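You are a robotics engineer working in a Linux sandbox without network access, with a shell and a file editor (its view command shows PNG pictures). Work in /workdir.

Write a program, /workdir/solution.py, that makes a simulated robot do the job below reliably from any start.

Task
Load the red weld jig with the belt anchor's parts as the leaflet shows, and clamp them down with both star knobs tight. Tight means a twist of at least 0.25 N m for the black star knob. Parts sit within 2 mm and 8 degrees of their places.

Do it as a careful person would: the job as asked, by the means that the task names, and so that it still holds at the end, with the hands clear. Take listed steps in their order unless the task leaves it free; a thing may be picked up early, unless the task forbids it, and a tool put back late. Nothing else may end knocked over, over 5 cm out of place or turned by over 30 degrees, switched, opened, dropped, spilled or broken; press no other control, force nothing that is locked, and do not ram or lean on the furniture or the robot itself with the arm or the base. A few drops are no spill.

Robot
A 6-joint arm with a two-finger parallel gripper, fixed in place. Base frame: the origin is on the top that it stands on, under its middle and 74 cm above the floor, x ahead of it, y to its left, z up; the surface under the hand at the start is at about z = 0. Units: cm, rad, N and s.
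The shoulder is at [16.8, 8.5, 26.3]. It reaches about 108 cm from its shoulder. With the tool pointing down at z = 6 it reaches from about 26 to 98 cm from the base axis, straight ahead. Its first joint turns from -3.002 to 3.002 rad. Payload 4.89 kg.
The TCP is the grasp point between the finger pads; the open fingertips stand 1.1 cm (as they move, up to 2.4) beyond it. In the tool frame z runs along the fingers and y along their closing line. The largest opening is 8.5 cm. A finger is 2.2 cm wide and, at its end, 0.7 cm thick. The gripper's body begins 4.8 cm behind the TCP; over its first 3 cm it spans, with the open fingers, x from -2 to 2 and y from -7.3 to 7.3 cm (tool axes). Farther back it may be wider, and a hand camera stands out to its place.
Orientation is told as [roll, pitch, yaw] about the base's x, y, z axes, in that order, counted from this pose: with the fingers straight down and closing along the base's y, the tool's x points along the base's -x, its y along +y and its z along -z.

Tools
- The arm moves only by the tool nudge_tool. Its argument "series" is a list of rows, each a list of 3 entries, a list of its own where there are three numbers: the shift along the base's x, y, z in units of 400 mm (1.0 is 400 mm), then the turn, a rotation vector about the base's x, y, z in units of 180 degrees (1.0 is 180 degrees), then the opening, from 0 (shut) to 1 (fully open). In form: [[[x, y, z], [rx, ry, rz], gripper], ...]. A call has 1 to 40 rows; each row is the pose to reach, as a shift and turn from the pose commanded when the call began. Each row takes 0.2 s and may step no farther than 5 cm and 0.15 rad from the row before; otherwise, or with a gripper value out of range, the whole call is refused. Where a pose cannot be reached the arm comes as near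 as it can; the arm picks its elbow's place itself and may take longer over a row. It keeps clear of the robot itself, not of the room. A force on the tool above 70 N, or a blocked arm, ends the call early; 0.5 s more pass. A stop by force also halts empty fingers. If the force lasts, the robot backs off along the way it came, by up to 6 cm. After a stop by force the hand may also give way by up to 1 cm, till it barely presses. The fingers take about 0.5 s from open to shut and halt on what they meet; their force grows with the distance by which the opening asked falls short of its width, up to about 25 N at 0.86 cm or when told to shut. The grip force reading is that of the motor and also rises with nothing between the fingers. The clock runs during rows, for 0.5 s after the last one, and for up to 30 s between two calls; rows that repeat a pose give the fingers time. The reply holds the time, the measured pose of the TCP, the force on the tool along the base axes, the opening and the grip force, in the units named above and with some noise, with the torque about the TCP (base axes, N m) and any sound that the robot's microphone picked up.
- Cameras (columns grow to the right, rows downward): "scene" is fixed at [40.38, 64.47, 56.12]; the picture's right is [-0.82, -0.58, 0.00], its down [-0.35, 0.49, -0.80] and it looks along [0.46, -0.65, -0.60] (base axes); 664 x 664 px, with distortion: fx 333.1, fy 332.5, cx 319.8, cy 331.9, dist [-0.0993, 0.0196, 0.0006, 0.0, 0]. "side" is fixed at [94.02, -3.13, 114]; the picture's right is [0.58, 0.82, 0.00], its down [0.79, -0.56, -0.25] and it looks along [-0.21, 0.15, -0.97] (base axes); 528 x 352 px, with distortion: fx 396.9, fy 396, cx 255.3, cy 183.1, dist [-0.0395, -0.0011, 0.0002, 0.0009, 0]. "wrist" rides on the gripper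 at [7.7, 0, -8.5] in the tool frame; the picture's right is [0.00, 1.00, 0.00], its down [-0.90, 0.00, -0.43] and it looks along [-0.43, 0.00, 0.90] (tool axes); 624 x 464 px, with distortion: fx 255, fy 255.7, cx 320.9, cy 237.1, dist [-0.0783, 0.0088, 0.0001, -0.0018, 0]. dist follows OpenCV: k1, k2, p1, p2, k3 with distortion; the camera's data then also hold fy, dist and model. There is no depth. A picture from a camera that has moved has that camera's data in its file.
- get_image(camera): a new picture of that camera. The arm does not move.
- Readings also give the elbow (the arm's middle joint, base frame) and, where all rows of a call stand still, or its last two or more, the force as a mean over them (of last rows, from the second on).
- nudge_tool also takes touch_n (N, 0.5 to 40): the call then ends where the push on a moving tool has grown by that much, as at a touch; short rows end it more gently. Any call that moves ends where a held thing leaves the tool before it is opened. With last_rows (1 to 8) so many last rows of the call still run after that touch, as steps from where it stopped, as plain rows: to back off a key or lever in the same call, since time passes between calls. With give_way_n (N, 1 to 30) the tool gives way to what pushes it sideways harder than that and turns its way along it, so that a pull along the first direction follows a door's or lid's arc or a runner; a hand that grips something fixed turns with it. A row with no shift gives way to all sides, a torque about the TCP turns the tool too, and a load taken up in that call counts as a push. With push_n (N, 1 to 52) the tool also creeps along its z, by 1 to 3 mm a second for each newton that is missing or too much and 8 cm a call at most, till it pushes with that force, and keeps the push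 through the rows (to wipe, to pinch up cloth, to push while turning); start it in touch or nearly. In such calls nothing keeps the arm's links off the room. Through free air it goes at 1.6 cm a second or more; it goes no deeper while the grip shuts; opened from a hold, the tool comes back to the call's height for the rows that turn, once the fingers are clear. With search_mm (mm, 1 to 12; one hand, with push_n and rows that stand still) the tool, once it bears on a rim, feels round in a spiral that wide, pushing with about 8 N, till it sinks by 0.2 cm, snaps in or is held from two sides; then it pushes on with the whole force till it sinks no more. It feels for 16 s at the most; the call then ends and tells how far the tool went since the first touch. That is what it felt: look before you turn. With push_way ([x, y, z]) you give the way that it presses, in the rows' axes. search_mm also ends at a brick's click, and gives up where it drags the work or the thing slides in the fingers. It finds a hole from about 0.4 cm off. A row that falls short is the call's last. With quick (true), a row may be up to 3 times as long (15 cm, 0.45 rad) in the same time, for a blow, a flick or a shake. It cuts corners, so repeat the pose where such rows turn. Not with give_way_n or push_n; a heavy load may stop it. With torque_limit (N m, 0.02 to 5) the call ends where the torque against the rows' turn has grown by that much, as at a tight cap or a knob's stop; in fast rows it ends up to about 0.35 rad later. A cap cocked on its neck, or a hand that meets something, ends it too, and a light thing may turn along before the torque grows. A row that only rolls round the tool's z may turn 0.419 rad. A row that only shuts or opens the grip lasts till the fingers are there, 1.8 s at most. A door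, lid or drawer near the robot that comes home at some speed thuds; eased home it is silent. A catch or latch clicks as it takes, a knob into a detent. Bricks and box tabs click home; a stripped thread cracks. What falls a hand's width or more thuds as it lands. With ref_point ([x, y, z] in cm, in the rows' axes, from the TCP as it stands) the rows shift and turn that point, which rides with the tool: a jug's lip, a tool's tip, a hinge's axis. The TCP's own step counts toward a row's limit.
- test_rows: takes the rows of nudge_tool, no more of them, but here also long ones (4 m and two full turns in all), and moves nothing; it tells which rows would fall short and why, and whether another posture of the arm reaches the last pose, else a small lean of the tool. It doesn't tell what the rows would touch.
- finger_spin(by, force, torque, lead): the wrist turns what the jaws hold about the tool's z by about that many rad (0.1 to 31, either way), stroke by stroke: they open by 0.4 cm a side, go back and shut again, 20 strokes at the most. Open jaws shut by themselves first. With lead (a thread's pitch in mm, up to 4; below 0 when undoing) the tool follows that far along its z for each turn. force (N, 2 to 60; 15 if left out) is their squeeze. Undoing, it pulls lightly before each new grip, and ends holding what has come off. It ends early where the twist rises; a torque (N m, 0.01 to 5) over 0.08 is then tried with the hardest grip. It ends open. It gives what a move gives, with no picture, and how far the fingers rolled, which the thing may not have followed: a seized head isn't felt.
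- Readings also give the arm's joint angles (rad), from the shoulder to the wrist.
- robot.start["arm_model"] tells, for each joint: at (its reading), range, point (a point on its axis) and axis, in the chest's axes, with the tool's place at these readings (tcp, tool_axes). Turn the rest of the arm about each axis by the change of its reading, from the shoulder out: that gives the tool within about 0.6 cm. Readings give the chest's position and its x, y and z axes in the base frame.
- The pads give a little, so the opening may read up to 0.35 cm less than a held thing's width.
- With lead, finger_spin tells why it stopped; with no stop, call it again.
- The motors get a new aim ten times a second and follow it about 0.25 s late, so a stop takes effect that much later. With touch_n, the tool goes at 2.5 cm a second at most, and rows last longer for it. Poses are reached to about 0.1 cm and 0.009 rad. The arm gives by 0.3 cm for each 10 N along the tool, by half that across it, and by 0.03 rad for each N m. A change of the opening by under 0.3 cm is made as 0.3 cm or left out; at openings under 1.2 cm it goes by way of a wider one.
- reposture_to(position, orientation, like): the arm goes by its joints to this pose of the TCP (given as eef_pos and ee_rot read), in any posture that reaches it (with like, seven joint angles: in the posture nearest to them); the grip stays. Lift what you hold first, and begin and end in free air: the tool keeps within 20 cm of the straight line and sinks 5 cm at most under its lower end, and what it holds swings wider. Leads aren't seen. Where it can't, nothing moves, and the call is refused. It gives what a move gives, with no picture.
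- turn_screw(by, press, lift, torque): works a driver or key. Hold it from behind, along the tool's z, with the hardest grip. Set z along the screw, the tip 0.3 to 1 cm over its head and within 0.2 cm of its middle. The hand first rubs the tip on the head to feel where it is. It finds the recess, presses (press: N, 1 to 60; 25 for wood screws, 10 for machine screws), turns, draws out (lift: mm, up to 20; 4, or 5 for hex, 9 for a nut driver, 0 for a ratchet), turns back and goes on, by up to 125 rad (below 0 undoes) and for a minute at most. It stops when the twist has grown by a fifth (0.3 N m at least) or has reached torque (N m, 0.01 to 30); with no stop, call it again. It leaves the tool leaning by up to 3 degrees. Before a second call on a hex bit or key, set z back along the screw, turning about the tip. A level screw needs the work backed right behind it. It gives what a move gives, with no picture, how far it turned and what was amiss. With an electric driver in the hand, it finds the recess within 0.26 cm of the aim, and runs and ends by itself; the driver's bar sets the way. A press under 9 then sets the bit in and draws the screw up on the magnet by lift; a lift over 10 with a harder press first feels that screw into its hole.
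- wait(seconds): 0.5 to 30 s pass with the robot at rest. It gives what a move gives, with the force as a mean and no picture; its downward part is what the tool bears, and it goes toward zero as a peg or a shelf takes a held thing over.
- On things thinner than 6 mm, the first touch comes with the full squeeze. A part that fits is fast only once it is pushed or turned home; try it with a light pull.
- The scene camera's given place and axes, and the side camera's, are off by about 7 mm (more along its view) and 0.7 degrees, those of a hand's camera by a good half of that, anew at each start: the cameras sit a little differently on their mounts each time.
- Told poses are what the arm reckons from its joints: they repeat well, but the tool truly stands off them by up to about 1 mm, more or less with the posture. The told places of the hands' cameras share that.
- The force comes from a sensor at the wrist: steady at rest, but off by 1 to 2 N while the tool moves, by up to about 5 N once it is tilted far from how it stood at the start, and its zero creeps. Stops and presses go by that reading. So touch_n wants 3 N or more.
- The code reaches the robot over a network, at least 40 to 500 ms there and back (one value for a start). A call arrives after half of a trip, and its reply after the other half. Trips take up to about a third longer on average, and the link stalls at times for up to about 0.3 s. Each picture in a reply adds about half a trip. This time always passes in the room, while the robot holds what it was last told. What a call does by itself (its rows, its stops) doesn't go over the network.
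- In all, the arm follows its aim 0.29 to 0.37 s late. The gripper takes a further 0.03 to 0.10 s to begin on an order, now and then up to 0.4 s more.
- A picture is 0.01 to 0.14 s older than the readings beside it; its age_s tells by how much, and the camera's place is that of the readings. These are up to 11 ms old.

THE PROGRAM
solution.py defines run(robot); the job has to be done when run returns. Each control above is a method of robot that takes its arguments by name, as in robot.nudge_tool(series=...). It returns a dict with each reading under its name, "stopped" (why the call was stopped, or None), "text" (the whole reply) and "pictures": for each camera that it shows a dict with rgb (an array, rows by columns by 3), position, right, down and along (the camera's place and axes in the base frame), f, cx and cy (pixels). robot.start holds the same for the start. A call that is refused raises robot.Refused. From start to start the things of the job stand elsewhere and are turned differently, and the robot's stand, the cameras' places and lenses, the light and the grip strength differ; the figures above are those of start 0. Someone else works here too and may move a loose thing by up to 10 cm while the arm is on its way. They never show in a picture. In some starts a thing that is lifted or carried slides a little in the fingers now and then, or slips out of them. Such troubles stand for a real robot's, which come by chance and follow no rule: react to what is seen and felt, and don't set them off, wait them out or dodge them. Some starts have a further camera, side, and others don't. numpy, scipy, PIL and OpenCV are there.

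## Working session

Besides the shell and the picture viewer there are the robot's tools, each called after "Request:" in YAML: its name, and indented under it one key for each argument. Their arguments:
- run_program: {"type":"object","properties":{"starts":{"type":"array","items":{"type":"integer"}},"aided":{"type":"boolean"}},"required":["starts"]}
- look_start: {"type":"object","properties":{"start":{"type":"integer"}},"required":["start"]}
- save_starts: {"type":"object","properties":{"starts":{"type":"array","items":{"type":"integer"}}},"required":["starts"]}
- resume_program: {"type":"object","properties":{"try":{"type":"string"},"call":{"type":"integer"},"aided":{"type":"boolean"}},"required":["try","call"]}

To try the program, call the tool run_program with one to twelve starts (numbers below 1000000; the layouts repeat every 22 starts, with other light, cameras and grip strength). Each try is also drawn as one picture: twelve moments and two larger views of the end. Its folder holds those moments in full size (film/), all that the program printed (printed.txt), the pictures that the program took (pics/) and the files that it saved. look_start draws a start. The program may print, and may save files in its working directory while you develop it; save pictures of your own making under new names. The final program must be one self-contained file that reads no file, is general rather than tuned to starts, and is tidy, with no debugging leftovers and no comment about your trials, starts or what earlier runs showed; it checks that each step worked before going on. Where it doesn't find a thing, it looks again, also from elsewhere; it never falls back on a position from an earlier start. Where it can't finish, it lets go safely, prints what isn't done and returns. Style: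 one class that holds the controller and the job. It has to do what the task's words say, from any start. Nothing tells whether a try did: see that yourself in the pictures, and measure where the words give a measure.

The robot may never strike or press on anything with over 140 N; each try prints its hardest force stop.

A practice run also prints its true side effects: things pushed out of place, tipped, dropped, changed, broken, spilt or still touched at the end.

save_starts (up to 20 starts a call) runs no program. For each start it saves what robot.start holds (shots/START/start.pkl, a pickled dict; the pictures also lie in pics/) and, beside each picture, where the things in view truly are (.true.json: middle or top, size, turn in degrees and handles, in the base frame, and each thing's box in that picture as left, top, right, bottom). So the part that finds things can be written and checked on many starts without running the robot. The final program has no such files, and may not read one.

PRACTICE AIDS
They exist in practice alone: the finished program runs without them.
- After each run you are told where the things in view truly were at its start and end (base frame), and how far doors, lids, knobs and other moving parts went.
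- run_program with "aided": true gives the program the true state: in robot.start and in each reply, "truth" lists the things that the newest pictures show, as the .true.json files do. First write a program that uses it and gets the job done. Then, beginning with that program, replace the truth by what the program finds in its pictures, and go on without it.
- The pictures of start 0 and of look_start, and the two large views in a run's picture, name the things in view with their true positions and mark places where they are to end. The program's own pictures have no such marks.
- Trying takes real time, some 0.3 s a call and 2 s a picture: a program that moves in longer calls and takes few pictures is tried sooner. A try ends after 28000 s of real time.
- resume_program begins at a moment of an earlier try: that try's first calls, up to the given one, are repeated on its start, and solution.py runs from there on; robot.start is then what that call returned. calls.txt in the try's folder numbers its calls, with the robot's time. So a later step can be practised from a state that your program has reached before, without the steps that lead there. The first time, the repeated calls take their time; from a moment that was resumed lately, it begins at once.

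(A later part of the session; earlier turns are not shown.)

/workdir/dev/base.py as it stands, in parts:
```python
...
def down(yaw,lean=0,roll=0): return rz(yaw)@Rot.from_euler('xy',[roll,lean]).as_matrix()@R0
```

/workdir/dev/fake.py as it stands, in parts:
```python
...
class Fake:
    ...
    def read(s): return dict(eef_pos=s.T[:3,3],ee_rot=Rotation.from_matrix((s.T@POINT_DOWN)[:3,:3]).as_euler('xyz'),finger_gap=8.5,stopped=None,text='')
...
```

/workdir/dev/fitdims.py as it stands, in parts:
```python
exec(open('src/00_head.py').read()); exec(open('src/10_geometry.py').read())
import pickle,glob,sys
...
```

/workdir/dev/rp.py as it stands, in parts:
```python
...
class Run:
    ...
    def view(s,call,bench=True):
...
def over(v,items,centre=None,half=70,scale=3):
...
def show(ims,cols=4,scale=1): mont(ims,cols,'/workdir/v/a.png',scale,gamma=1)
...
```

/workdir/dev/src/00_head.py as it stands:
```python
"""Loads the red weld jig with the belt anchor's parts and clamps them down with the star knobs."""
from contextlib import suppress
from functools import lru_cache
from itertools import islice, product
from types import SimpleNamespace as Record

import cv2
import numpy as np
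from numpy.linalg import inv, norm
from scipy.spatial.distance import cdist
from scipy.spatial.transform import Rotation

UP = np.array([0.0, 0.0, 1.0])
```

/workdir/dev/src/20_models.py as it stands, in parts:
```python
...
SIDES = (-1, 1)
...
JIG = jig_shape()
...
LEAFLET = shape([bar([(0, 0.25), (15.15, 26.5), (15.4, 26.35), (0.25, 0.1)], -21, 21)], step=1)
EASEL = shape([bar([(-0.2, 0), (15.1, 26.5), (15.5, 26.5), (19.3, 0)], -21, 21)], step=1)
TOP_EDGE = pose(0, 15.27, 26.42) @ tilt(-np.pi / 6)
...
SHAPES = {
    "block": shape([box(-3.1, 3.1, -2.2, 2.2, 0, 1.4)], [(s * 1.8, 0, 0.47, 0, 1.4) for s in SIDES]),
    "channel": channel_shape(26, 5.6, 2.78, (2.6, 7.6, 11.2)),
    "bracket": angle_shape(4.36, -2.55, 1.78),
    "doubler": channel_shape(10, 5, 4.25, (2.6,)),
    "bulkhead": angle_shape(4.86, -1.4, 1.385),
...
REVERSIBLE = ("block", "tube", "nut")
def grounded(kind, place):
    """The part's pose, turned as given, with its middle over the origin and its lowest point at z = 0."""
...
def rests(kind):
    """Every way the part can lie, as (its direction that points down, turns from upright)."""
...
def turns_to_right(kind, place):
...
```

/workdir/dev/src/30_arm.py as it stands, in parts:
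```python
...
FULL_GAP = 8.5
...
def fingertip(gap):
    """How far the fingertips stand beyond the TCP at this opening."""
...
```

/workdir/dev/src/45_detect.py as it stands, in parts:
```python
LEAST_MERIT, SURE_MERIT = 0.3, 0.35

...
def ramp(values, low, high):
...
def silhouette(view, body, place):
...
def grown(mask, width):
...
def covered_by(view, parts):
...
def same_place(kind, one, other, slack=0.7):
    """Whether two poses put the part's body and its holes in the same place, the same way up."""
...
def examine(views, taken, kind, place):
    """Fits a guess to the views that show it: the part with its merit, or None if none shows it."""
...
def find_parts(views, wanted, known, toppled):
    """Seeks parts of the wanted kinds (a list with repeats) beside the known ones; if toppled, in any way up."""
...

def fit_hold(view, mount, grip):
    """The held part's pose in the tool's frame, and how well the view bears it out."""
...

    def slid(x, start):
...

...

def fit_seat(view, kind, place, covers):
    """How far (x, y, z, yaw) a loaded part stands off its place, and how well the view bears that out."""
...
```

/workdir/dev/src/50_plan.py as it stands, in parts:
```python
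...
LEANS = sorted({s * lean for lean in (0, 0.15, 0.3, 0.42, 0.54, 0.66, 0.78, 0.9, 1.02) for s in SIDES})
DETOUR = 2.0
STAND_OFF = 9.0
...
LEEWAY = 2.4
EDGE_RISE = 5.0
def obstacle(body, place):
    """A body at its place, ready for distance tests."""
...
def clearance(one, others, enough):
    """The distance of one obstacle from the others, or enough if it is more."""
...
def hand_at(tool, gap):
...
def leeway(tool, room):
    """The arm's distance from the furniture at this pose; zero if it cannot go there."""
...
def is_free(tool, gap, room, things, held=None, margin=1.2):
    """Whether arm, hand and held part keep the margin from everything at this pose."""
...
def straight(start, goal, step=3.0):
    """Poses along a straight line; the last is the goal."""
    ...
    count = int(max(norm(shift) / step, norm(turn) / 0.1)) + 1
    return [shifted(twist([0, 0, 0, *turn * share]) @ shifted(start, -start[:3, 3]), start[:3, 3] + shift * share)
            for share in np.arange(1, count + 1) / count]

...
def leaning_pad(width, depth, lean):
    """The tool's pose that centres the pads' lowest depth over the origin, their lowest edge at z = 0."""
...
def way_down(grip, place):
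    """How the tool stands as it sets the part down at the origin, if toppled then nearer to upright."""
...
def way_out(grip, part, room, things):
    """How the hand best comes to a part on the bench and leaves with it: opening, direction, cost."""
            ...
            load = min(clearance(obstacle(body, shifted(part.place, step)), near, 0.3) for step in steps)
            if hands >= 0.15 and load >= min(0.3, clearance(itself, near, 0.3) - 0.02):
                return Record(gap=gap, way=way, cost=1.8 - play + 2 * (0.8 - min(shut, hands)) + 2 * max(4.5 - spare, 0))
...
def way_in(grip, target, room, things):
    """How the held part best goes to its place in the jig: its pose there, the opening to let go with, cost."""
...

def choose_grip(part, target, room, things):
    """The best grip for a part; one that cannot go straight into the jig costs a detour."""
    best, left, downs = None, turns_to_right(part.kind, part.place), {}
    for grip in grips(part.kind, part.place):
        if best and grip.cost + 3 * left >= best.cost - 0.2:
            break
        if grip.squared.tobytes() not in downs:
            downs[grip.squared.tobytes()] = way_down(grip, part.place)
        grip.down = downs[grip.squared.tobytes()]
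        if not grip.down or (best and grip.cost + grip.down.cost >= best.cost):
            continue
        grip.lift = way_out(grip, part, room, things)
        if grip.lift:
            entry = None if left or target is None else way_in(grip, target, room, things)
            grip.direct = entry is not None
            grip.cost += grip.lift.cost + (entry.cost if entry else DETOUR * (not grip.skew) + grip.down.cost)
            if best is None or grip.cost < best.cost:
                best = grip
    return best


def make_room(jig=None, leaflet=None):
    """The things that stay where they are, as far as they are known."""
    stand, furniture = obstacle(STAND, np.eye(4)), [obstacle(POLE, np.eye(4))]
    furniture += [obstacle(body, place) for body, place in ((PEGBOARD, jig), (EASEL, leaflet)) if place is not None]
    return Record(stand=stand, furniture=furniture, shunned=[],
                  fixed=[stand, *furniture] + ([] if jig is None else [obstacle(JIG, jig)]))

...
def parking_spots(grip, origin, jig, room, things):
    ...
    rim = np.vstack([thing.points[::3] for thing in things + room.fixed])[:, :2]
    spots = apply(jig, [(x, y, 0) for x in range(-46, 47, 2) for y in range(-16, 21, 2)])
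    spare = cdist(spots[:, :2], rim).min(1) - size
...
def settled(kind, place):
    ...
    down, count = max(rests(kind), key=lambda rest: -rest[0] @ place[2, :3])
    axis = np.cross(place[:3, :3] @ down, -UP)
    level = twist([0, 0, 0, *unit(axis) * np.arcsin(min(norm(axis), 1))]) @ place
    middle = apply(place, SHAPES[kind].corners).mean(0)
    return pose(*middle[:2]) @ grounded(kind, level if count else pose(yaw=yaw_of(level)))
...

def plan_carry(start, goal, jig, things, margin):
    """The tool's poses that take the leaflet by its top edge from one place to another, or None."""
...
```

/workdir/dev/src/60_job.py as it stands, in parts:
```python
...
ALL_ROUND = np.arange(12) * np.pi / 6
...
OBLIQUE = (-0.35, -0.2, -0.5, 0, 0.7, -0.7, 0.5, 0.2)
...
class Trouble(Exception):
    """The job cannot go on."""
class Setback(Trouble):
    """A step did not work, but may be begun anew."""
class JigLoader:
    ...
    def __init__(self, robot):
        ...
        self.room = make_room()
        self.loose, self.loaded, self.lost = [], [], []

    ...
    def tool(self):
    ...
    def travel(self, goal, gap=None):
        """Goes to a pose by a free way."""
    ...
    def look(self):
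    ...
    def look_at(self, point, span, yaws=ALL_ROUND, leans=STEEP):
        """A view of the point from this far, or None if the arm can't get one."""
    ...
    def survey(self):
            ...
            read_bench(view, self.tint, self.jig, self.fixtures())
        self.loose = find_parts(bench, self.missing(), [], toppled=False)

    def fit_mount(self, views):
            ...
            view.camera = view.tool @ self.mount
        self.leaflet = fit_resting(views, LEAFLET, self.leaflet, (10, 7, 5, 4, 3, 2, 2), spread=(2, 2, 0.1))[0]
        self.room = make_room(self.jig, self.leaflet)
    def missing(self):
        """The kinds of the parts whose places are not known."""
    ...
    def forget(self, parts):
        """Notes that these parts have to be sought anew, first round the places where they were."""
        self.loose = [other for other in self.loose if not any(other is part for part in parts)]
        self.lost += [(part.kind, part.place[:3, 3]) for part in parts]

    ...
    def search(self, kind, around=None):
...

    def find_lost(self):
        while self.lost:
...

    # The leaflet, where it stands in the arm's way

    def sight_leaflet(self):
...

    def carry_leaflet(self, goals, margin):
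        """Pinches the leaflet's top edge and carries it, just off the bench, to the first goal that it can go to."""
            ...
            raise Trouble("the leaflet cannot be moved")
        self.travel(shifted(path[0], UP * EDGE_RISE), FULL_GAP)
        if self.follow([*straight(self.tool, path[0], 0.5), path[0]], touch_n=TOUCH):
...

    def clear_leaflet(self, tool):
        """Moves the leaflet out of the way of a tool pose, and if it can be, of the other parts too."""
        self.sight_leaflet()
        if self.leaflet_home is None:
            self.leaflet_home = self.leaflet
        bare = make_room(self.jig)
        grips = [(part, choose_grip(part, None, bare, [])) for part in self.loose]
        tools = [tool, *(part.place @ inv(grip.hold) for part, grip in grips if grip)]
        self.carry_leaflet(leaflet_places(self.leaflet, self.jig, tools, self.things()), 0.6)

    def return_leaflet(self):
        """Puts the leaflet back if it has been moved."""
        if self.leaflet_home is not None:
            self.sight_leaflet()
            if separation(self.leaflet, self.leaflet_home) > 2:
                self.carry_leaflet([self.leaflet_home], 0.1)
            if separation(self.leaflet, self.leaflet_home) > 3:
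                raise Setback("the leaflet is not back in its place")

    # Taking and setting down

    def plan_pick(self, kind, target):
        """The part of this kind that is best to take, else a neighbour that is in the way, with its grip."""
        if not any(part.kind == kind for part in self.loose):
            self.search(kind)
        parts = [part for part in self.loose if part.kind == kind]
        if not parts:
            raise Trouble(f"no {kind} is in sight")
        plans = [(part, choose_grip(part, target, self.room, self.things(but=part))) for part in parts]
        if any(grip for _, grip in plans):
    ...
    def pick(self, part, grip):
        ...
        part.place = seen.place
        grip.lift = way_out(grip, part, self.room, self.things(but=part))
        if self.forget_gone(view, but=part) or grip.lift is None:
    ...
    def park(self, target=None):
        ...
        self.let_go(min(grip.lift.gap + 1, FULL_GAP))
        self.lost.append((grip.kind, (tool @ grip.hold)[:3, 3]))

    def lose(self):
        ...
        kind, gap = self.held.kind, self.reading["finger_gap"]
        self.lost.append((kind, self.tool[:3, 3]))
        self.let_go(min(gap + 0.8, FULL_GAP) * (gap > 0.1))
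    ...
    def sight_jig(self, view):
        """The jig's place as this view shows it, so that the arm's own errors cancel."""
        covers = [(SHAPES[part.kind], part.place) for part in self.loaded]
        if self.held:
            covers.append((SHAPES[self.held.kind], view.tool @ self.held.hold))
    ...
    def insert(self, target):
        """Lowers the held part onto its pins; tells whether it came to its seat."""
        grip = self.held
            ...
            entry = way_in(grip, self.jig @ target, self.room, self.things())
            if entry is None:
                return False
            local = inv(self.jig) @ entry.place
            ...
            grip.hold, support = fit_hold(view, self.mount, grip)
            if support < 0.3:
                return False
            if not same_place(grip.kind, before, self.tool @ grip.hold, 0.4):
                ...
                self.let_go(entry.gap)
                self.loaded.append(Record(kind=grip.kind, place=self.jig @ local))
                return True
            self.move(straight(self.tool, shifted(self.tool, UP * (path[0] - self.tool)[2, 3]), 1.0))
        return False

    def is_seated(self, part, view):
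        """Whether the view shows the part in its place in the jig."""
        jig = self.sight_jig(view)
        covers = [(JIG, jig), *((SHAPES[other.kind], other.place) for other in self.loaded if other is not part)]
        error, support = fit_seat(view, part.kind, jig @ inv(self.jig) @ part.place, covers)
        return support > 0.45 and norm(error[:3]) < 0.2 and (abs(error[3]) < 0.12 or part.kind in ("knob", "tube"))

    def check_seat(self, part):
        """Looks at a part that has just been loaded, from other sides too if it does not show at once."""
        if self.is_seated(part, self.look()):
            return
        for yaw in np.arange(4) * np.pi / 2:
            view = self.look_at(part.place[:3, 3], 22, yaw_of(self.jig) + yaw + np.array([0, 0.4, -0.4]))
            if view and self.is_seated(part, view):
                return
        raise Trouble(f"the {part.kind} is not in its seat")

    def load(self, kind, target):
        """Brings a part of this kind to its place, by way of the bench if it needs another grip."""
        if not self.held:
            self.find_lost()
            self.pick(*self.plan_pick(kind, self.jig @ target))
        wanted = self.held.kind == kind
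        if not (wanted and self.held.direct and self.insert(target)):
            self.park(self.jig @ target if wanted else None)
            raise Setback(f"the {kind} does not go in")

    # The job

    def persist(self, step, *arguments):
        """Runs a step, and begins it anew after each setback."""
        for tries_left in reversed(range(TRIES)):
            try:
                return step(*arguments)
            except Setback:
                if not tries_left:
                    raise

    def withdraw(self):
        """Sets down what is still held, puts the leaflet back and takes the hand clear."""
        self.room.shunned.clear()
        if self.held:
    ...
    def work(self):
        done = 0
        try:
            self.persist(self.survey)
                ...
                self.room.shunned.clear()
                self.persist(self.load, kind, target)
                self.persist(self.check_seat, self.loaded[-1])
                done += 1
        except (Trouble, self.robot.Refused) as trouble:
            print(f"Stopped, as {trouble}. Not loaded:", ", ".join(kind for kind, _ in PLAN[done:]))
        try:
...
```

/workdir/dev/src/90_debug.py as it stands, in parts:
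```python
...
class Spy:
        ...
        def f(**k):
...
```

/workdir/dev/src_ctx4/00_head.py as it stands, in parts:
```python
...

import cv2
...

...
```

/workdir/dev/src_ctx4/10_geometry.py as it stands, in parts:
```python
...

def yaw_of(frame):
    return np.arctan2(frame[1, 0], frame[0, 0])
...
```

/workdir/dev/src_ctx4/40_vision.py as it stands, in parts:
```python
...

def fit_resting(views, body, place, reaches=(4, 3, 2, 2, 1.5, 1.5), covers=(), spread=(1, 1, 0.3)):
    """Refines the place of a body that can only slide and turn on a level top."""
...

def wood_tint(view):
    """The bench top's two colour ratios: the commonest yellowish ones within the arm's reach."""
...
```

View /workdir/v/a.png

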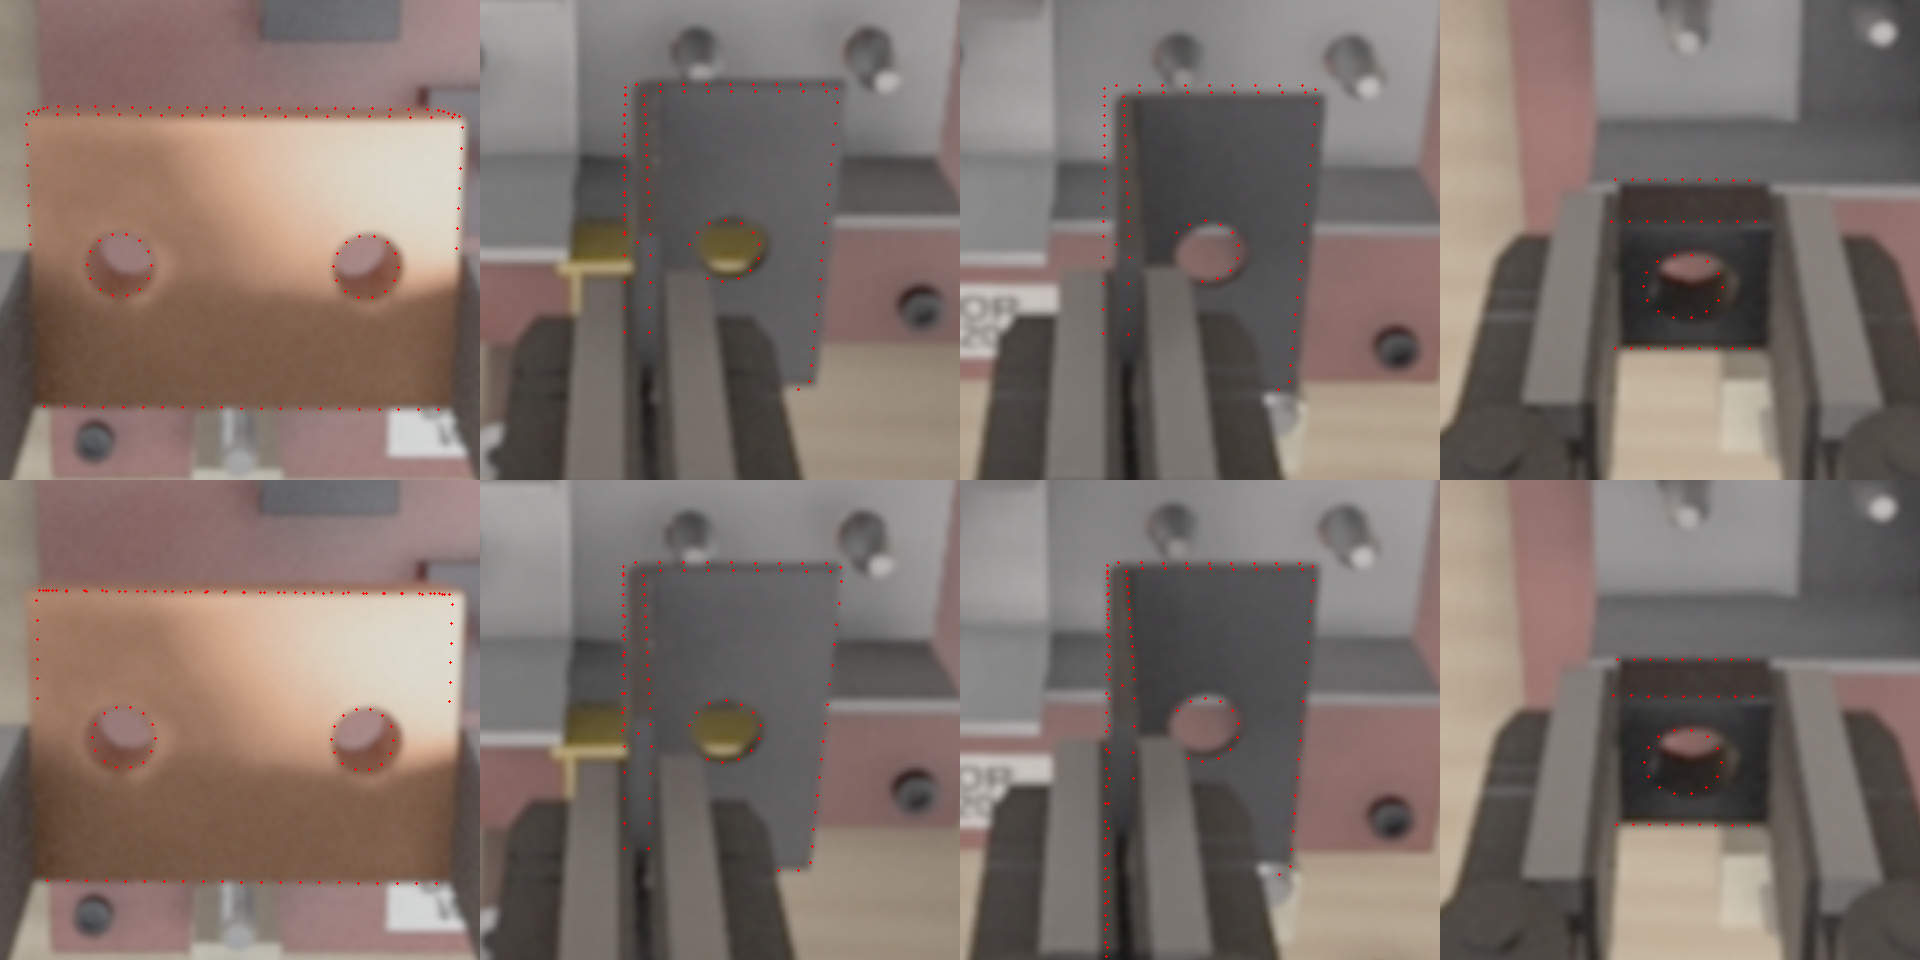

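```bash
cd /workdir/dev; cat > t23.py <<'E'
from rp import *
np.set_printoptions(precision=2,suppress=True,linewidth=200)
ims=[]
for name in sorted(os.listdir('../runs')):
    if name[:3] not in ('017','020','027'): continue
    r=Run(name); out=[]
    for c in r.calls:
        e=pickle.load(open(r.d+'/v%03d.pkl'%c,'rb'))
        if not e['held'] or (name=='027_start42' and c>200): continue
        v=r.view(c,False); m=e['mount']; k=e['held']; pivot=pose(0,0,fingertip(v.gap)-0.6); slid=lambda x,start: pivot@twist(x)@inv(pivot)@start
        R=[]
        for y in (-0.2,0,0.2):
            h=slid([0,y,0,0,0,0],e['hold']); x,s=fit_edges([v],SHAPES[k],lambda x:[inv(m)@slid(x,h)],(0.1,0.1,0.03,0.01,0.006,0.01),(4,3,2,2,1.5)); R.append((s,x+[0,y,0,0,0,0]))
        s,x=max(R,key=lambda o:o[0]); out.append('%s %.2f(%.2f %.2f)'%(k[:3],s,x[0],x[1]))
        if name=='027_start40' and c in (132,181): ims.append(over(v,[(v.hand,v.tool)],v.tool[:3,3],half=80,scale=3))
    print(name,' '.join(out))
r=Run('027_start40')
for c in r.calls[11:13]:
    v=r.view(c,False); ims.append(over(v,[(v.hand,v.tool)],v.tool[:3,3],half=80,scale=3))
show(ims,4)
E
python3 t23.py
```

```text
017_start14 blo 0.74(-0.05 0.00) blo 0.84(-0.03 -0.03) cha 0.71(-0.01 -0.02) bra 0.78(0.04 0.00) bra 0.86(-0.04 -0.03) dou 0.74(0.15 -0.02) bul 0.63(-0.00 0.00) bul 0.78(-0.04 -0.01) tub 0.79(-0.06 -0.01) tub 0.74(0.07 -0.01) nut 0.81(0.02 0.02) nut 0.83(-0.02 -0.03) nut 0.83(-0.08 -0.01) nut 0.76(-0.09 0.02) nut 0.83(-0.09 0.03) pla 0.75(0.03 -0.02) str 0.80(0.01 -0.01) str 0.91(0.01 -0.00) kno 0.69(0.01 -0.00) kno 0.63(0.09 0.02)
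017_start15 blo 0.82(-0.21 -0.02) blo 0.75(-0.16 -0.03) cha 0.66(-0.06 -0.03) bra 0.65(-0.14 -0.14) bra 0.54(-0.19 -0.05) dou 0.74(-0.11 -0.04) bul 0.75(0.00 -0.04) bul 0.52(-0.07 -0.02) bul 0.75(0.00 -0.00) tub 0.71(0.02 -0.03) tub 0.78(-0.07 -0.02) nut 0.77(0.04 0.03) nut 0.75(-0.01 0.02) nut 0.76(0.02 -0.08) nut 0.73(0.01 0.02) pla 0.63(-0.02 -0.03) str 0.90(-0.15 -0.04) str 0.92(-0.00 -0.00) str 0.89(-0.16 -0.03) kno 0.60(0.06 -0.03)
017_start16 blo 0.89(0.03 -0.00) blo 0.68(0.07 -0.02) cha 0.74(0.06 -0.02) bra 0.79(0.13 -0.05) bra 0.75(0.05 -0.03) dou 0.74(0.09 -0.01) dou 0.45(-0.16 0.07) dou 0.73(0.01 -0.00) bul 0.66(0.13 -0.00) bul 0.84(0.06 0.00) tub 0.81(0.08 -0.02) tub 0.77(0.06 -0.02) nut 0.79(0.20 0.02) nut 0.81(0.05 -0.05) nut 0.83(0.04 0.01) nut 0.80(0.16 -0.02) nut 0.35(-0.05 -0.00) pla 0.69(0.20 -0.02) str 0.92(0.06 -0.02) str 0.79(0.06 -0.01) kno 0.67(-0.04 -0.00) kno 0.66(0.10 0.01)
017_start17 blo 0.78(0.02 0.08) blo 0.85(-0.11 0.08) cha 0.72(0.05 0.09) bra 0.82(0.04 0.08) bra 0.80(0.05 0.10) dou 0.71(0.09 0.08) bul 0.77(0.04 0.09) bul 0.48(-0.03 0.03) bul 0.73(0.05 0.09) bul 0.81(-0.09 0.09) tub 0.84(0.01 0.07) tub 0.86(-0.12 0.10) nut 0.81(-0.08 0.09) nut 0.72(-0.09 0.08) nut 0.78(-0.10 0.00) nut 0.75(0.07 0.08) pla 0.69(-0.02 0.08) str 0.88(-0.03 0.08) str 0.84(-0.01 0.08) kno 0.57(-0.06 0.06) kno 0.54(-0.05 0.06)
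020_start18 blo 0.80(0.01 0.12) blo 0.87(0.00 0.01) blo 0.77(-0.02 0.10) cha 0.73(-0.03 0.09) bra 0.79(0.03 0.09) bra 0.73(0.00 0.13) dou 0.71(-0.01 0.09) bul 0.77(-0.02 0.09) bul 0.85(0.03 0.10) tub 0.82(0.03 0.10) tub 0.85(-0.07 0.10) nut 0.88(-0.12 0.13) nut 0.78(0.03 0.13) nut 0.82(0.02 0.03) nut 0.86(0.01 0.11) pla 0.72(-0.04 0.09) str 0.91(0.04 0.09) str 0.81(-0.03 0.09) kno 0.70(-0.08 0.10)
020_start19 blo 0.68(-0.02 0.04) blo 0.74(-0.00 -0.00) blo 0.64(-0.01 0.01) blo 0.81(0.01 0.02)
020_start20 blo 0.85(-0.14 0.09) blo 0.91(0.00 0.01) blo 0.80(0.05 0.08) cha 0.67(0.07 0.07) bra 0.79(-0.03 0.05) bra 0.82(0.07 0.07) dou 0.68(0.04 0.07) bul 0.79(0.01 0.05)
020_start21 blo 0.77(-0.05 -0.06)
027_start32 blo 0.84(0.14 0.01)
027_start40 blo 0.84(-0.03 0.17) blo 0.77(0.03 0.16) cha 0.69(0.02 0.14) bra 0.76(-0.06 0.16) bra 0.85(-0.12 0.12) dou 0.72(0.03 0.15) bul 0.62(0.09 0.18) bul 0.53(0.00 0.00) bul 0.56(-0.00 -0.01) bul 0.65(-0.11 0.18) bul 0.73(0.00 0.01) tub 0.79(-0.04 0.16) tub 0.78(0.03 0.15) nut 0.78(-0.05 0.18) nut 0.85(0.00 0.15) nut 0.71(0.09 0.19) nut 0.77(-0.17 0.15) nut 0.81(-0.01 0.14) pla 0.71(0.07 0.15) pla 0.56(-0.00 0.00) str 0.89(0.07 0.14) str 0.81(-0.04 0.13) kno 0.61(-0.02 0.12) kno 0.66(-0.04 0.14)
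027_start41 blo 0.62(-0.06 0.00) blo 0.77(0.00 0.01) blo 0.73(0.01 0.00) blo 0.78(-0.16 0.04)
027_start42 blo 0.17(0.11 0.23) blo 0.92(0.00 -0.01) blo 0.09(-0.07 0.22) blo 0.91(0.00 -0.02)
```

View /workdir/v/a.png

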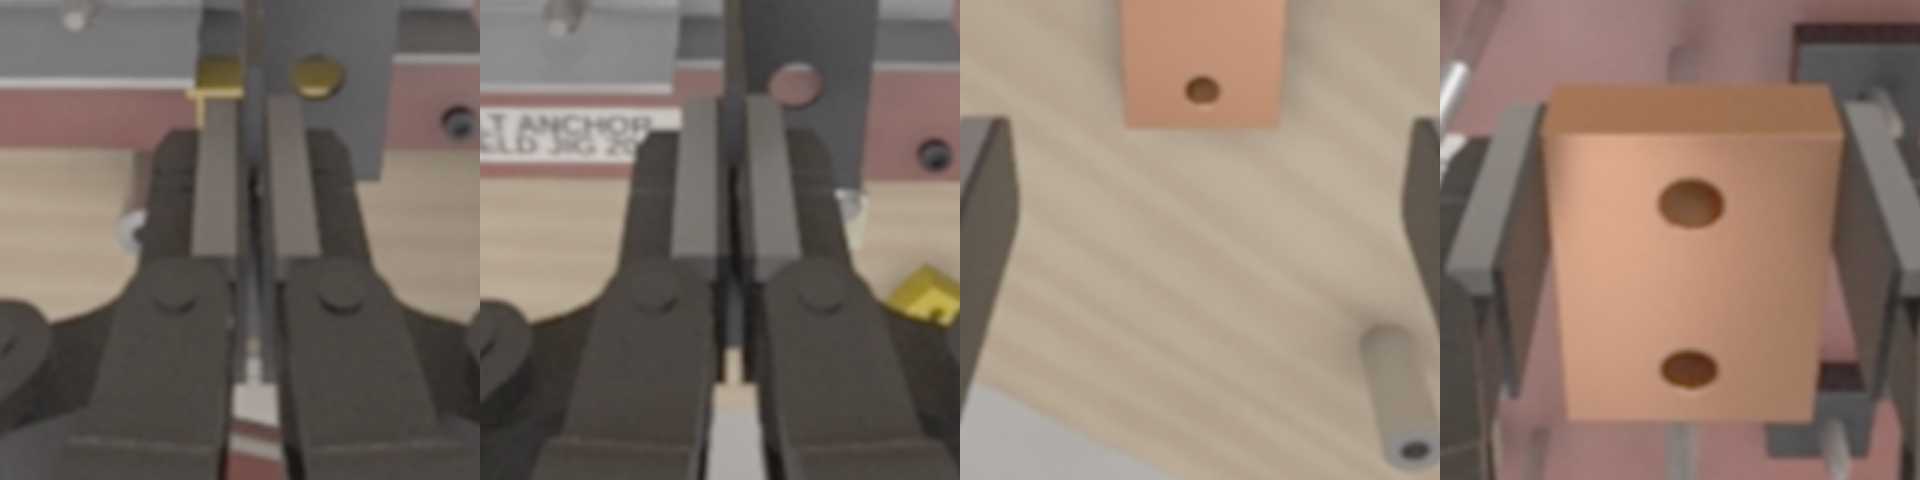

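```bash
cd /workdir/dev; rm -rf src_ctx5; cp -r src src_ctx5; python3 - <<'E'
def edit(p,*pairs):
    s=open(p).read()
    for a,b in pairs:
        assert s.count(a)==1,(p,a,s.count(a)); s=s.replace(a,b)
    open(p,'w').write(s)
def between(p,a,b,new):
    s=open(p).read(); i=s.index(a); j=s.index(b,i) if b else len(s); open(p,'w').write(s[:i]+new+s[j:])

edit('src/10_geometry.py',('''def yaw_of(frame):''','''def moved(frame, vector, pivot):
    """The pose turned about a pivot by vector[3:] and shifted by vector[:3]."""
    return shifted(twist(vector) @ shifted(frame, -pivot), pivot)


def yaw_of(frame):'''))
open('src/20_models.py','a').write('''

def levelled(kind, place, down):
    """The part's pose on the bench after the least turn that makes this direction of its own point down."""
    axis = np.cross(place[:3, :3] @ down, -UP)
    return grounded(kind, twist([0, 0, 0, *unit(axis) * np.arcsin(min(norm(axis), 1))]) @ place)


def is_perched(kind, place):
    """Whether the part lies on something other than the bare bench."""
    level = max(-down @ place[2, :3] for down, _ in rests(kind))
    return level < 0.99 or apply(place, SHAPES[kind].corners)[:, 2].min() > 0.6
''')
between('src/40_vision.py','def fit_resting(','def wood_tint','''def fit_place(views, body, place, reaches=(4, 3, 2, 2, 1.5, 1.5), covers=(), spread=(1, 1, 0.3)):
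    """Refines a body's place: x, y and yaw, or with a spread of six numbers in every way."""
    axes = np.eye(6)[[0, 1, 5] if len(spread) == 3 else slice(6)]
    pivot, cameras = apply(place, body.corners.mean(0)), [inv(view.camera) for view in views]

    def relatives(x):
        at = moved(place, x @ axes, pivot)
        return [camera @ at for camera in cameras]

    x, support = fit_edges(views, body, relatives, spread, reaches, covers)
    return moved(place, x @ axes, pivot), support


''')
import glob
for p in glob.glob('src/*.py'):
    s=open(p).read(); open(p,'w').write(s.replace('fit_resting','fit_place'))
between('src/45_detect.py','def fit_hold(','def fit_seat','''def read_changes(view, before, jig, parts):
    """Notes where the view differs from an earlier one from the same place (1) and where not (below 0)."""
    marks = apply(jig, [(x, y, 3) for x in (-15, 15) for y in (-10, 10)])
    warp = cv2.getPerspectiveTransform(*(np.float32(pixels(each, marks)) for each in (before, view)))
    old, near = cv2.warpPerspective(before.tones, warp, view.free.shape[::-1]), np.ones((3, 3))
    excess = np.maximum(view.tones - cv2.dilate(old, near), cv2.erode(old, near) - view.tones).max(2)
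    known = grown(covered_by(view, parts) | before.covered, 3)
    view.change = np.float32((1.6 * ramp(excess, 0.015, 0.06) - 0.6) * (view.free & ~known))


def changed_spot(views, kind, jig):
    """The point on or beside the jig where all the views show something new, or None."""
    grid = apply(jig, np.mgrid[-18:18:0.4, -13:12:0.4, 0.5:11:0.4].reshape(3, -1).T)
    blur = 4 * norm(np.ptp(SHAPES[kind].corners, axis=0)) ** 0.7
    shares = np.array([sample(cv2.GaussianBlur(np.maximum(view.change, 0), (0, 0), blur), pixels(view, grid))
                       for view in views])
    best = shares.prod(0).argmax()
    return grid[best] if shares[:, best].min() > 0.06 else None


def fit_fallen(views, closer, kind, spot, covers):
    """The pose, turned in any way, of a part that shows as a change in the views, and its merit."""
    body, chance = SHAPES[kind], np.random.default_rng(0)
    middle, size = body.corners.mean(0), norm(np.ptp(body.corners, axis=0))

    def gain(place):
        return sum(view.change[silhouette(view, body, place)].sum() for view in views)

    def climb(place):
        most = gain(place)
        for step in np.geomspace(1, 0.15, 120):
            jump = step * chance.normal(size=6) * np.repeat([0.2 + 0.03 * size, 1.3 / size], 3)
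            other = moved(place, jump, apply(place, middle))
            most, place = max((most, place), (gain(other), other), key=lambda each: each[0])
        return place

    def judged(place):
        place, support = fit_place(views + closer, body, place, (8, 6, 4, 3, 3, 2, 2, 1.5), covers, [1] * 3 + [0.3] * 3)
        points = apply(place, body.points)
        depth = np.min([points[:, 2], *(distance(cover.planes, apply(inv(at), points)) for cover, at in covers)], 0)
        return place, support * np.exp(-6 * np.mean(depth < -0.15)), gain(place)

    turns = Rotation.random(1000, chance).as_rotvec()
    guesses = sorted((moved(np.eye(4), [*spot - middle, *turn], middle) for turn in turns), key=gain, reverse=True)
    found = [judged(climb(guess)) for guess in guesses[:120:3]]
    most = max(1.0, *(each[2] for each in found))
    place, merit = max(((place, support * (1 + share / most) / 2) for place, support, share in found), key=lambda each: each[1])
    if kind in REVERSIBLE and place[2, 2] < 0:
        place = place @ moved(np.eye(4), [0, 0, 0, np.pi, 0, 0], middle)
    return place, merit


def fit_hold(view, mount, grip):
    """The held part's pose in the tool's frame, and how well the view bears it out."""
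    pivot = np.array([0, 0, fingertip(grip.width) - 0.6])

    def best_fit(hold, slides, reaches, spread):
        fits = []
        for start in (moved(hold, slide, pivot) for slide in slides):
            x, support = fit_edges([view], SHAPES[grip.kind], lambda x: [inv(mount) @ moved(start, x, pivot)], spread, reaches)
            fits.append((moved(start, x, pivot), support))
        return max(fits, key=lambda each: each[1])

    kept = best_fit(grip.hold, [(0, y, 0, 0, 0, 0) for y in (0, -0.15, 0.15)], (4, 3, 2, 2, 1.5),
                    (0.1, 0.1, 0.025, 0.003, 0.004, 0.005))
    slides = [*product((-0.35, 0, 0.35), (0, 0.4), (-0.15, 0, 0.15))]
    if kept[1] < 0.6:
        slides += product((-0.8, 0, 0.8), (0, 0.8), (-0.4, -0.2, 0, 0.2, 0.4))
    slid = best_fit(grip.hold, [(x, 0, z, 0, pitch, 0) for x, z, pitch in slides], (6, 4, 3, 2, 2, 1.5),
                    (0.3, 0.15, 0.3, 0.005, 0.1, 0.02))
    return slid if slid[1] > kept[1] + 0.15 else kept


''')
edit('src/45_detect.py',('LEAST_MERIT, SURE_MERIT = 0.3, 0.35','LEAST_MERIT, SURE_MERIT, SURE_OUTLINE = 0.3, 0.35, 0.65'))

# planning
edit('src/50_plan.py',
('''    return [shifted(twist([0, 0, 0, *turn * share]) @ shifted(start, -start[:3, 3]), start[:3, 3] + shift * share)
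            for share in np.arange(1, count + 1) / count]''','''    return [moved(start, np.array([*shift, *turn]) * share, start[:3, 3]) for share in np.arange(1, count + 1) / count]'''),
('''            if hands >= 0.15 and load >= min(0.3, clearance(itself, near, 0.3) - 0.02):''','''            if hands >= 0.15 and load >= clearance(itself, near, 0.3) - (0.4 if is_perched(part.kind, part.place) else 0.02):'''),
('range(-16, 21, 2)','range(-16, 15, 2)'))
between('src/50_plan.py','def choose_grip(','def make_room','''def choose_grip(part, target, room, things):
    """The best grip for a part; one that cannot go straight into the jig costs a detour."""
    best, places = None, [part.place]
    if is_perched(part.kind, part.place):
        nearest = sorted(rests(part.kind), key=lambda rest: rest[0] @ part.place[2, :3])
        places = [levelled(part.kind, part.place, down) for down, _ in nearest if -down @ part.place[2, :3] > 0.5]
    for place in places:
        left, downs = turns_to_right(part.kind, place), {}
        for grip in grips(part.kind, place):
            if best and grip.cost + 3 * left >= best.cost - 0.2:
                break
            if grip.squared.tobytes() not in downs:
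                downs[grip.squared.tobytes()] = way_down(grip, place)
            grip.down = downs[grip.squared.tobytes()]
            if not grip.down or (best and grip.cost + grip.down.cost >= best.cost):
                continue
            grip.lift = way_out(grip, part, room, things)
            if grip.lift:
                entry = None if left or target is None else way_in(grip, target, room, things)
                grip.direct = entry is not None
                grip.cost += grip.lift.cost + (entry.cost if entry else DETOUR * (not grip.skew) + grip.down.cost)
                if best is None or grip.cost < best.cost:
                    best = grip
    return best


''')
edit('src/50_plan.py',('''    axis = np.cross(place[:3, :3] @ down, -UP)
    level = twist([0, 0, 0, *unit(axis) * np.arcsin(min(norm(axis), 1))]) @ place
    middle = apply(place, SHAPES[kind].corners).mean(0)''','''    level, middle = levelled(kind, place, down), apply(place, SHAPES[kind].corners).mean(0)'''))
between('src/50_plan.py','def plan_carry(',None,'''def swept(start, goal, things):
    """For each thing, whether the leaflet would come too near it on its way from one place to another."""
    easels = [obstacle(EASEL, place) for place in (start, *straight(start, goal))]
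    gaps = [[clearance(easel, [thing], 1.5) for easel in easels] for thing in things]
    return [min(each) < each[0] - 0.1 for each in gaps]


def leaflet_places(leaflet, jig, tools, things):
    """Places for the leaflet that leave room for the first of these tool poses, the best first."""
    hands, fixed, rated = [hand_at(tool, FULL_GAP) for tool in tools], make_room(jig).fixed, []
    for *shift, yaw in product(range(-32, 33, 4), (0, 3, 6, 9), (0, 0.2, -0.2, 0.4, -0.4)):
        place = shifted(leaflet, jig[:3, :2] @ shift) @ pose(yaw=yaw)
        room, easel = make_room(jig, place), obstacle(EASEL, place)
        spares = (min(leeway(tool, room) - LEEWAY, clearance(hand, [easel], 4.0)) for tool, hand in zip(tools, hands))
        if abs((inv(jig) @ place)[0, 3]) < 45 and (spare := next(spares)) > 1.0 and not any(swept(leaflet, place, fixed)):
            crowding = np.maximum(3.5 - np.array([spare, *spares]), 0).sum()
            rated.append((crowding + 0.08 * separation(place, leaflet) + 4 * sum(swept(leaflet, place, things)), place))
    return [place for _, place in sorted(rated, key=lambda each: each[0])]


def plan_carry(start, goal, jig, margin):
    """The tool's poses that take the leaflet by its top edge from one place to another, or None."""
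    places, bare = [start, *straight(start, goal, 0.7)], make_room(jig)
    rooms = [(place, make_room(jig, place)) for place in (start, goal, *places[5::5])]
    board, options = [obstacle(LEAFLET, np.eye(4))], []
    for along, lean, flip in product(range(-12, 13, 4), LEANS, (0, np.pi)):
        hold = TOP_EDGE @ pose(along, 0, -2, flip) @ leaning_pad(0.3, 2, lean)
        if (all(is_free(shifted(place @ hold, UP * EDGE_RISE), FULL_GAP, room, [], None, margin) for place, room in rooms[:2])
                and clearance(hand_at(hold, 0.3), board, 0.1) > -0.05
                and all(is_free(place @ hold, FULL_GAP, bare, [], None, margin) for place, _ in rooms)):
            spare = min(leeway(place @ hold, room) for place, room in rooms)
            if spare > LEEWAY + margin:
                options.append((0.1 * abs(along) + abs(lean) + 3 * max(3.5 - spare, 0), hold))
    return [place @ min(options, key=lambda option: option[0])[1] for place in places] if options else None
''')

# job
p='src/60_job.py'
edit(p,('self.loose, self.loaded, self.lost = [], [], []','self.loose, self.loaded, self.lost, self.jig_views = [], [], [], []'),
('''        self.loose = find_parts(bench, self.missing(), [], toppled=False)
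''','''        self.loose = find_parts(bench, self.missing(), [], toppled=False)
'''),
('self.lost += [(part.kind, part.place[:3, 3]) for part in parts]','self.lost += [(part.kind, part.place[:3, 3], is_perched(part.kind, part.place)) for part in parts]'),
('self.lost.append((grip.kind, (tool @ grip.hold)[:3, 3]))','self.lost.append((grip.kind, (tool @ grip.hold)[:3, 3], False))'),
('self.lost.append((kind, self.tool[:3, 3]))','self.lost.append((kind, self.tool[:3, 3], True))'))
between(p,'    def find_lost(self):','    # The leaflet, where','''    def note_jig(self):
        """Keeps two views of the jig as it is now, which tell later whether something has fallen on it."""
        yaws = yaw_of(self.jig) + np.add.outer([-np.pi / 2, np.pi / 2], [0, -0.3, 0.3]).ravel()
        views = (self.look_at(apply(self.jig, [s * 7, 0, 2]), 29, yaws, (0.25, 0.1, 0.4)) for s in SIDES)
        self.jig_views = list(filter(None, views))
        for view in self.jig_views:
            view.covered = covered_by(view, self.loose)

    def covers(self):
        return [(JIG, self.jig), *((SHAPES[part.kind], part.place) for part in self.loaded)]

    def search_jig(self, kind):
        """Seeks a missing part on the jig and the parts in it."""
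        views = []
        for before in self.jig_views:
            self.travel(before.tool, FULL_GAP)
            views.append(self.look())
            read_changes(views[-1], before, self.jig, self.loose)
        spot = changed_spot(views, kind, self.jig) if len(views) == 2 else None
        if spot is not None:
            closer = [self.look_at(spot, 22, yaws, OBLIQUE) for yaws in np.split(yaw_of(self.jig) + ALL_ROUND, 3)]
            place, merit = fit_fallen(views, list(filter(None, closer)), kind, spot, self.covers())
            if merit > LEAST_MERIT and is_perched(kind, place):
                self.loose.append(Record(kind=kind, place=place))

    def find_lost(self):
        while self.lost:
            kind, around, fell = self.lost[0]
            if fell and kind in self.missing():
                self.search_jig(kind)
            self.search(kind, around)
            del self.lost[0]

''')
between(p,'    def carry_leaflet(','        self.travel(shifted(path[0], UP * EDGE_RISE)','''    def carry_leaflet(self, path):
        """Pinches the leaflet's top edge and carries it along the path, just off the bench."""
''')
between(p,'    def clear_leaflet(','    # Taking and','''    def clear_leaflet(self, tool):
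        """Moves the leaflet out of the way of a tool pose; if parts stand in its own way, tells those instead."""
        self.sight_leaflet()
        bare, things = make_room(self.jig), self.things()
        grips = [(part, choose_grip(part, None, bare, [])) for part in self.loose]
        tools = [tool, *(part.place @ inv(grip.hold) for part, grip in grips if grip)]
        for goal in leaflet_places(self.leaflet, self.jig, tools, things):
            path = plan_carry(self.leaflet, goal, self.jig, 0.6)
            if path:
                in_the_way = list(compress(self.loose, swept(self.leaflet, goal, things)))
                if not in_the_way:
                    self.leaflet_home = self.leaflet if self.leaflet_home is None else self.leaflet_home
                    self.carry_leaflet(path)
                return in_the_way
        raise Trouble("the leaflet stands in the way and cannot be moved")

    def return_leaflet(self):
        """Puts the leaflet back if it has been moved."""
        if self.leaflet_home is None:
            return
        self.sight_leaflet()
        if separation(self.leaflet, self.leaflet_home) > 2:
            path = plan_carry(self.leaflet, self.leaflet_home, self.jig, 0.1)
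            if path and not any(swept(self.leaflet, self.leaflet_home, self.things())):
                self.carry_leaflet(path)
        if separation(self.leaflet, self.leaflet_home) > 3:
            raise Setback("the leaflet is not back in its place")

''')
edit('src/00_head.py',('import islice, product','import compress, islice, product'))
between(p,'    def plan_pick(','        grip.lift = way_out(grip, part, self.room','''    def best_pick(self, parts, target=None):
        """Of these parts the one that is best to take, with its grip, or None."""
        plans = [(part, choose_grip(part, target, self.room, self.things(but=part))) for part in parts]
        return min((plan for plan in plans if plan[1]), key=lambda plan: plan[1].cost, default=None)

    def plan_pick(self, kind, target):
        """The part of this kind that is best to take, else one that is in the way, with its grip."""
        if not any(part.kind == kind for part in self.loose):
            self.search(kind)
        parts = [part for part in self.loose if is_perched(part.kind, part.place)][:1]
        parts = parts or [part for part in self.loose if part.kind == kind]
        if not parts:
            raise Trouble(f"no {kind} is in sight")
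        if plan := self.best_pick(parts, target if parts[0].kind == kind else None):
            return plan
        hemmed = [obstacle(SHAPES[part.kind], part.place) for part in parts if choose_grip(part, None, self.room, [])]
        gaps = [(clearance(obstacle(SHAPES[other.kind], other.place), hemmed, 7), other)
                for other in self.loose if other.kind != kind]
        for gap, other in sorted(gaps, key=lambda each: each[0]):
            if plan := gap < 7 and self.best_pick([other]):
                return plan
        if self.room.shunned:
            self.room.shunned.clear()
            raise Setback(f"no grip on the {kind} has worked")
        for part in parts:
            if grip := not hemmed and choose_grip(part, None, make_room(self.jig), []):
                if plan := self.best_pick(self.clear_leaflet(part.place @ inv(grip.hold))):
                    return plan
                raise Setback("the leaflet stood in the way")
        raise Trouble(f"the {parts[0].kind} cannot be gripped")

    def sight_part(self, view, part, others):
        """The part's place as a close view shows it, or None if it is not there."""
        if is_perched(part.kind, part.place):
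            place, support = fit_place([view], SHAPES[part.kind], part.place, (3, 2, 2, 1.5), self.covers(), [0.05] * 3 + [0.02] * 3)
            return place if support > LEAST_MERIT else None
        seen = examine([view], [covered_by(view, others)], part.kind, part.place)
        if seen and seen.merit > SURE_MERIT:
            return seen.place
        place, support = fit_place([view], SHAPES[part.kind], part.place, covers=view.fixtures)
        return place if support > SURE_OUTLINE else None

    def pick(self, part, grip):
        """Takes a part up, after a close look at it and its neighbours."""
        self.travel(shifted(part.place @ inv(grip.hold), grip.lift.way * STAND_OFF), max(grip.lift.gap, 3.0))
        view = self.look()
        others = [other for other in self.loose if other is not part]
        place = self.sight_part(view, part, others)
        if place is None:
            self.room.shunned.append(part.place @ inv(grip.hold))
            self.forget([part])
            raise Setback(f"the {part.kind} is not where it was")
        part.place = place
''')
edit(p,('''                self.loaded.append(Record(kind=grip.kind, place=self.jig @ local))
                return True
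''','''                return Record(kind=grip.kind, place=self.jig @ local)
'''),
('"""Lowers the held part onto its pins; tells whether it came to its seat."""','"""Lowers the held part onto its pins and lets go; gives the part as it should now sit, or None."""'),
('''            if entry is None:
                return False''','''            if entry is None:
                return None'''),
('''            if support < 0.3:
                return False''','''            if support < 0.3:
                return None'''),
('''[2, 3]), 1.0))
        return False

    def is_seated''','''[2, 3]), 1.0))
        return None

    def is_seated'''),
('''        covers = [(SHAPES[part.kind], part.place) for part in self.loaded]
        if self.held:''','''        covers = self.covers()[1:]
        if self.held:'''),
('''        covers = [(JIG, jig), *((SHAPES[other.kind], other.place) for other in self.loaded if other is not part)]
        error, support = fit_seat(view, part.kind, jig @ inv(self.jig) @ part.place, covers)''','''        error, support = fit_seat(view, part.kind, jig @ inv(self.jig) @ part.place, self.covers())'''),
('''                self.persist(self.load, kind, target)
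                self.persist(self.check_seat, self.loaded[-1])
''','''                self.note_jig()
                self.persist(self.load, kind, target)
'''))
between(p,'    def check_seat(','    # The job','''    def check_seat(self, part):
        """Counts a part as loaded if it shows in its seat, from here or from one of four sides; tells whether it does."""
        sides = (self.look_at(part.place[:3, 3], 22, yaw_of(self.jig) + yaw + np.array([0, 0.4, -0.4]))
                 for yaw in np.arange(4) * np.pi / 2)
        seated = self.is_seated(part, self.look()) or any(view and self.is_seated(part, view) for view in sides)
        self.loaded += [part] * seated
        return seated

    def has_fallen_home(self, kind, target):
        """Whether a part that slipped has dropped into its seat; a knob would not be screwed on."""
        for part in self.loose:
            if (part.kind == kind != "knob" and same_place(kind, part.place, self.jig @ target, 0.5)
                    and self.check_seat(Record(kind=kind, place=self.jig @ target))):
                self.loose = [other for other in self.loose if other is not part]
                return True
        return False

    def load(self, kind, target):
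        """Brings a part of this kind to its place, by way of the bench if it needs another grip."""
        if not self.held:
            self.find_lost()
            if self.has_fallen_home(kind, target):
                return
            self.pick(*self.plan_pick(kind, self.jig @ target))
        wanted = self.held.kind == kind
        part = wanted and self.held.direct and self.insert(target)
        if not part:
            self.park(self.jig @ target if wanted else None)
            raise Setback(f"the {kind} does not go in")
        if not self.check_seat(part):
            self.forget([part])
            raise (Trouble if kind == "knob" else Setback)(f"the {kind} is not in its seat")

''')
edit(p,('''        done = 0
        try:''','''        try:'''),('''                done += 1
''',''),('PLAN[done:]','PLAN[len(self.loaded):]'))
E
grep -n "spread = \|def moved" src/*.py; python3 --version
```

```text
src/10_geometry.py:34:def moved(frame, vector, pivot):
Python 3.13.15
```

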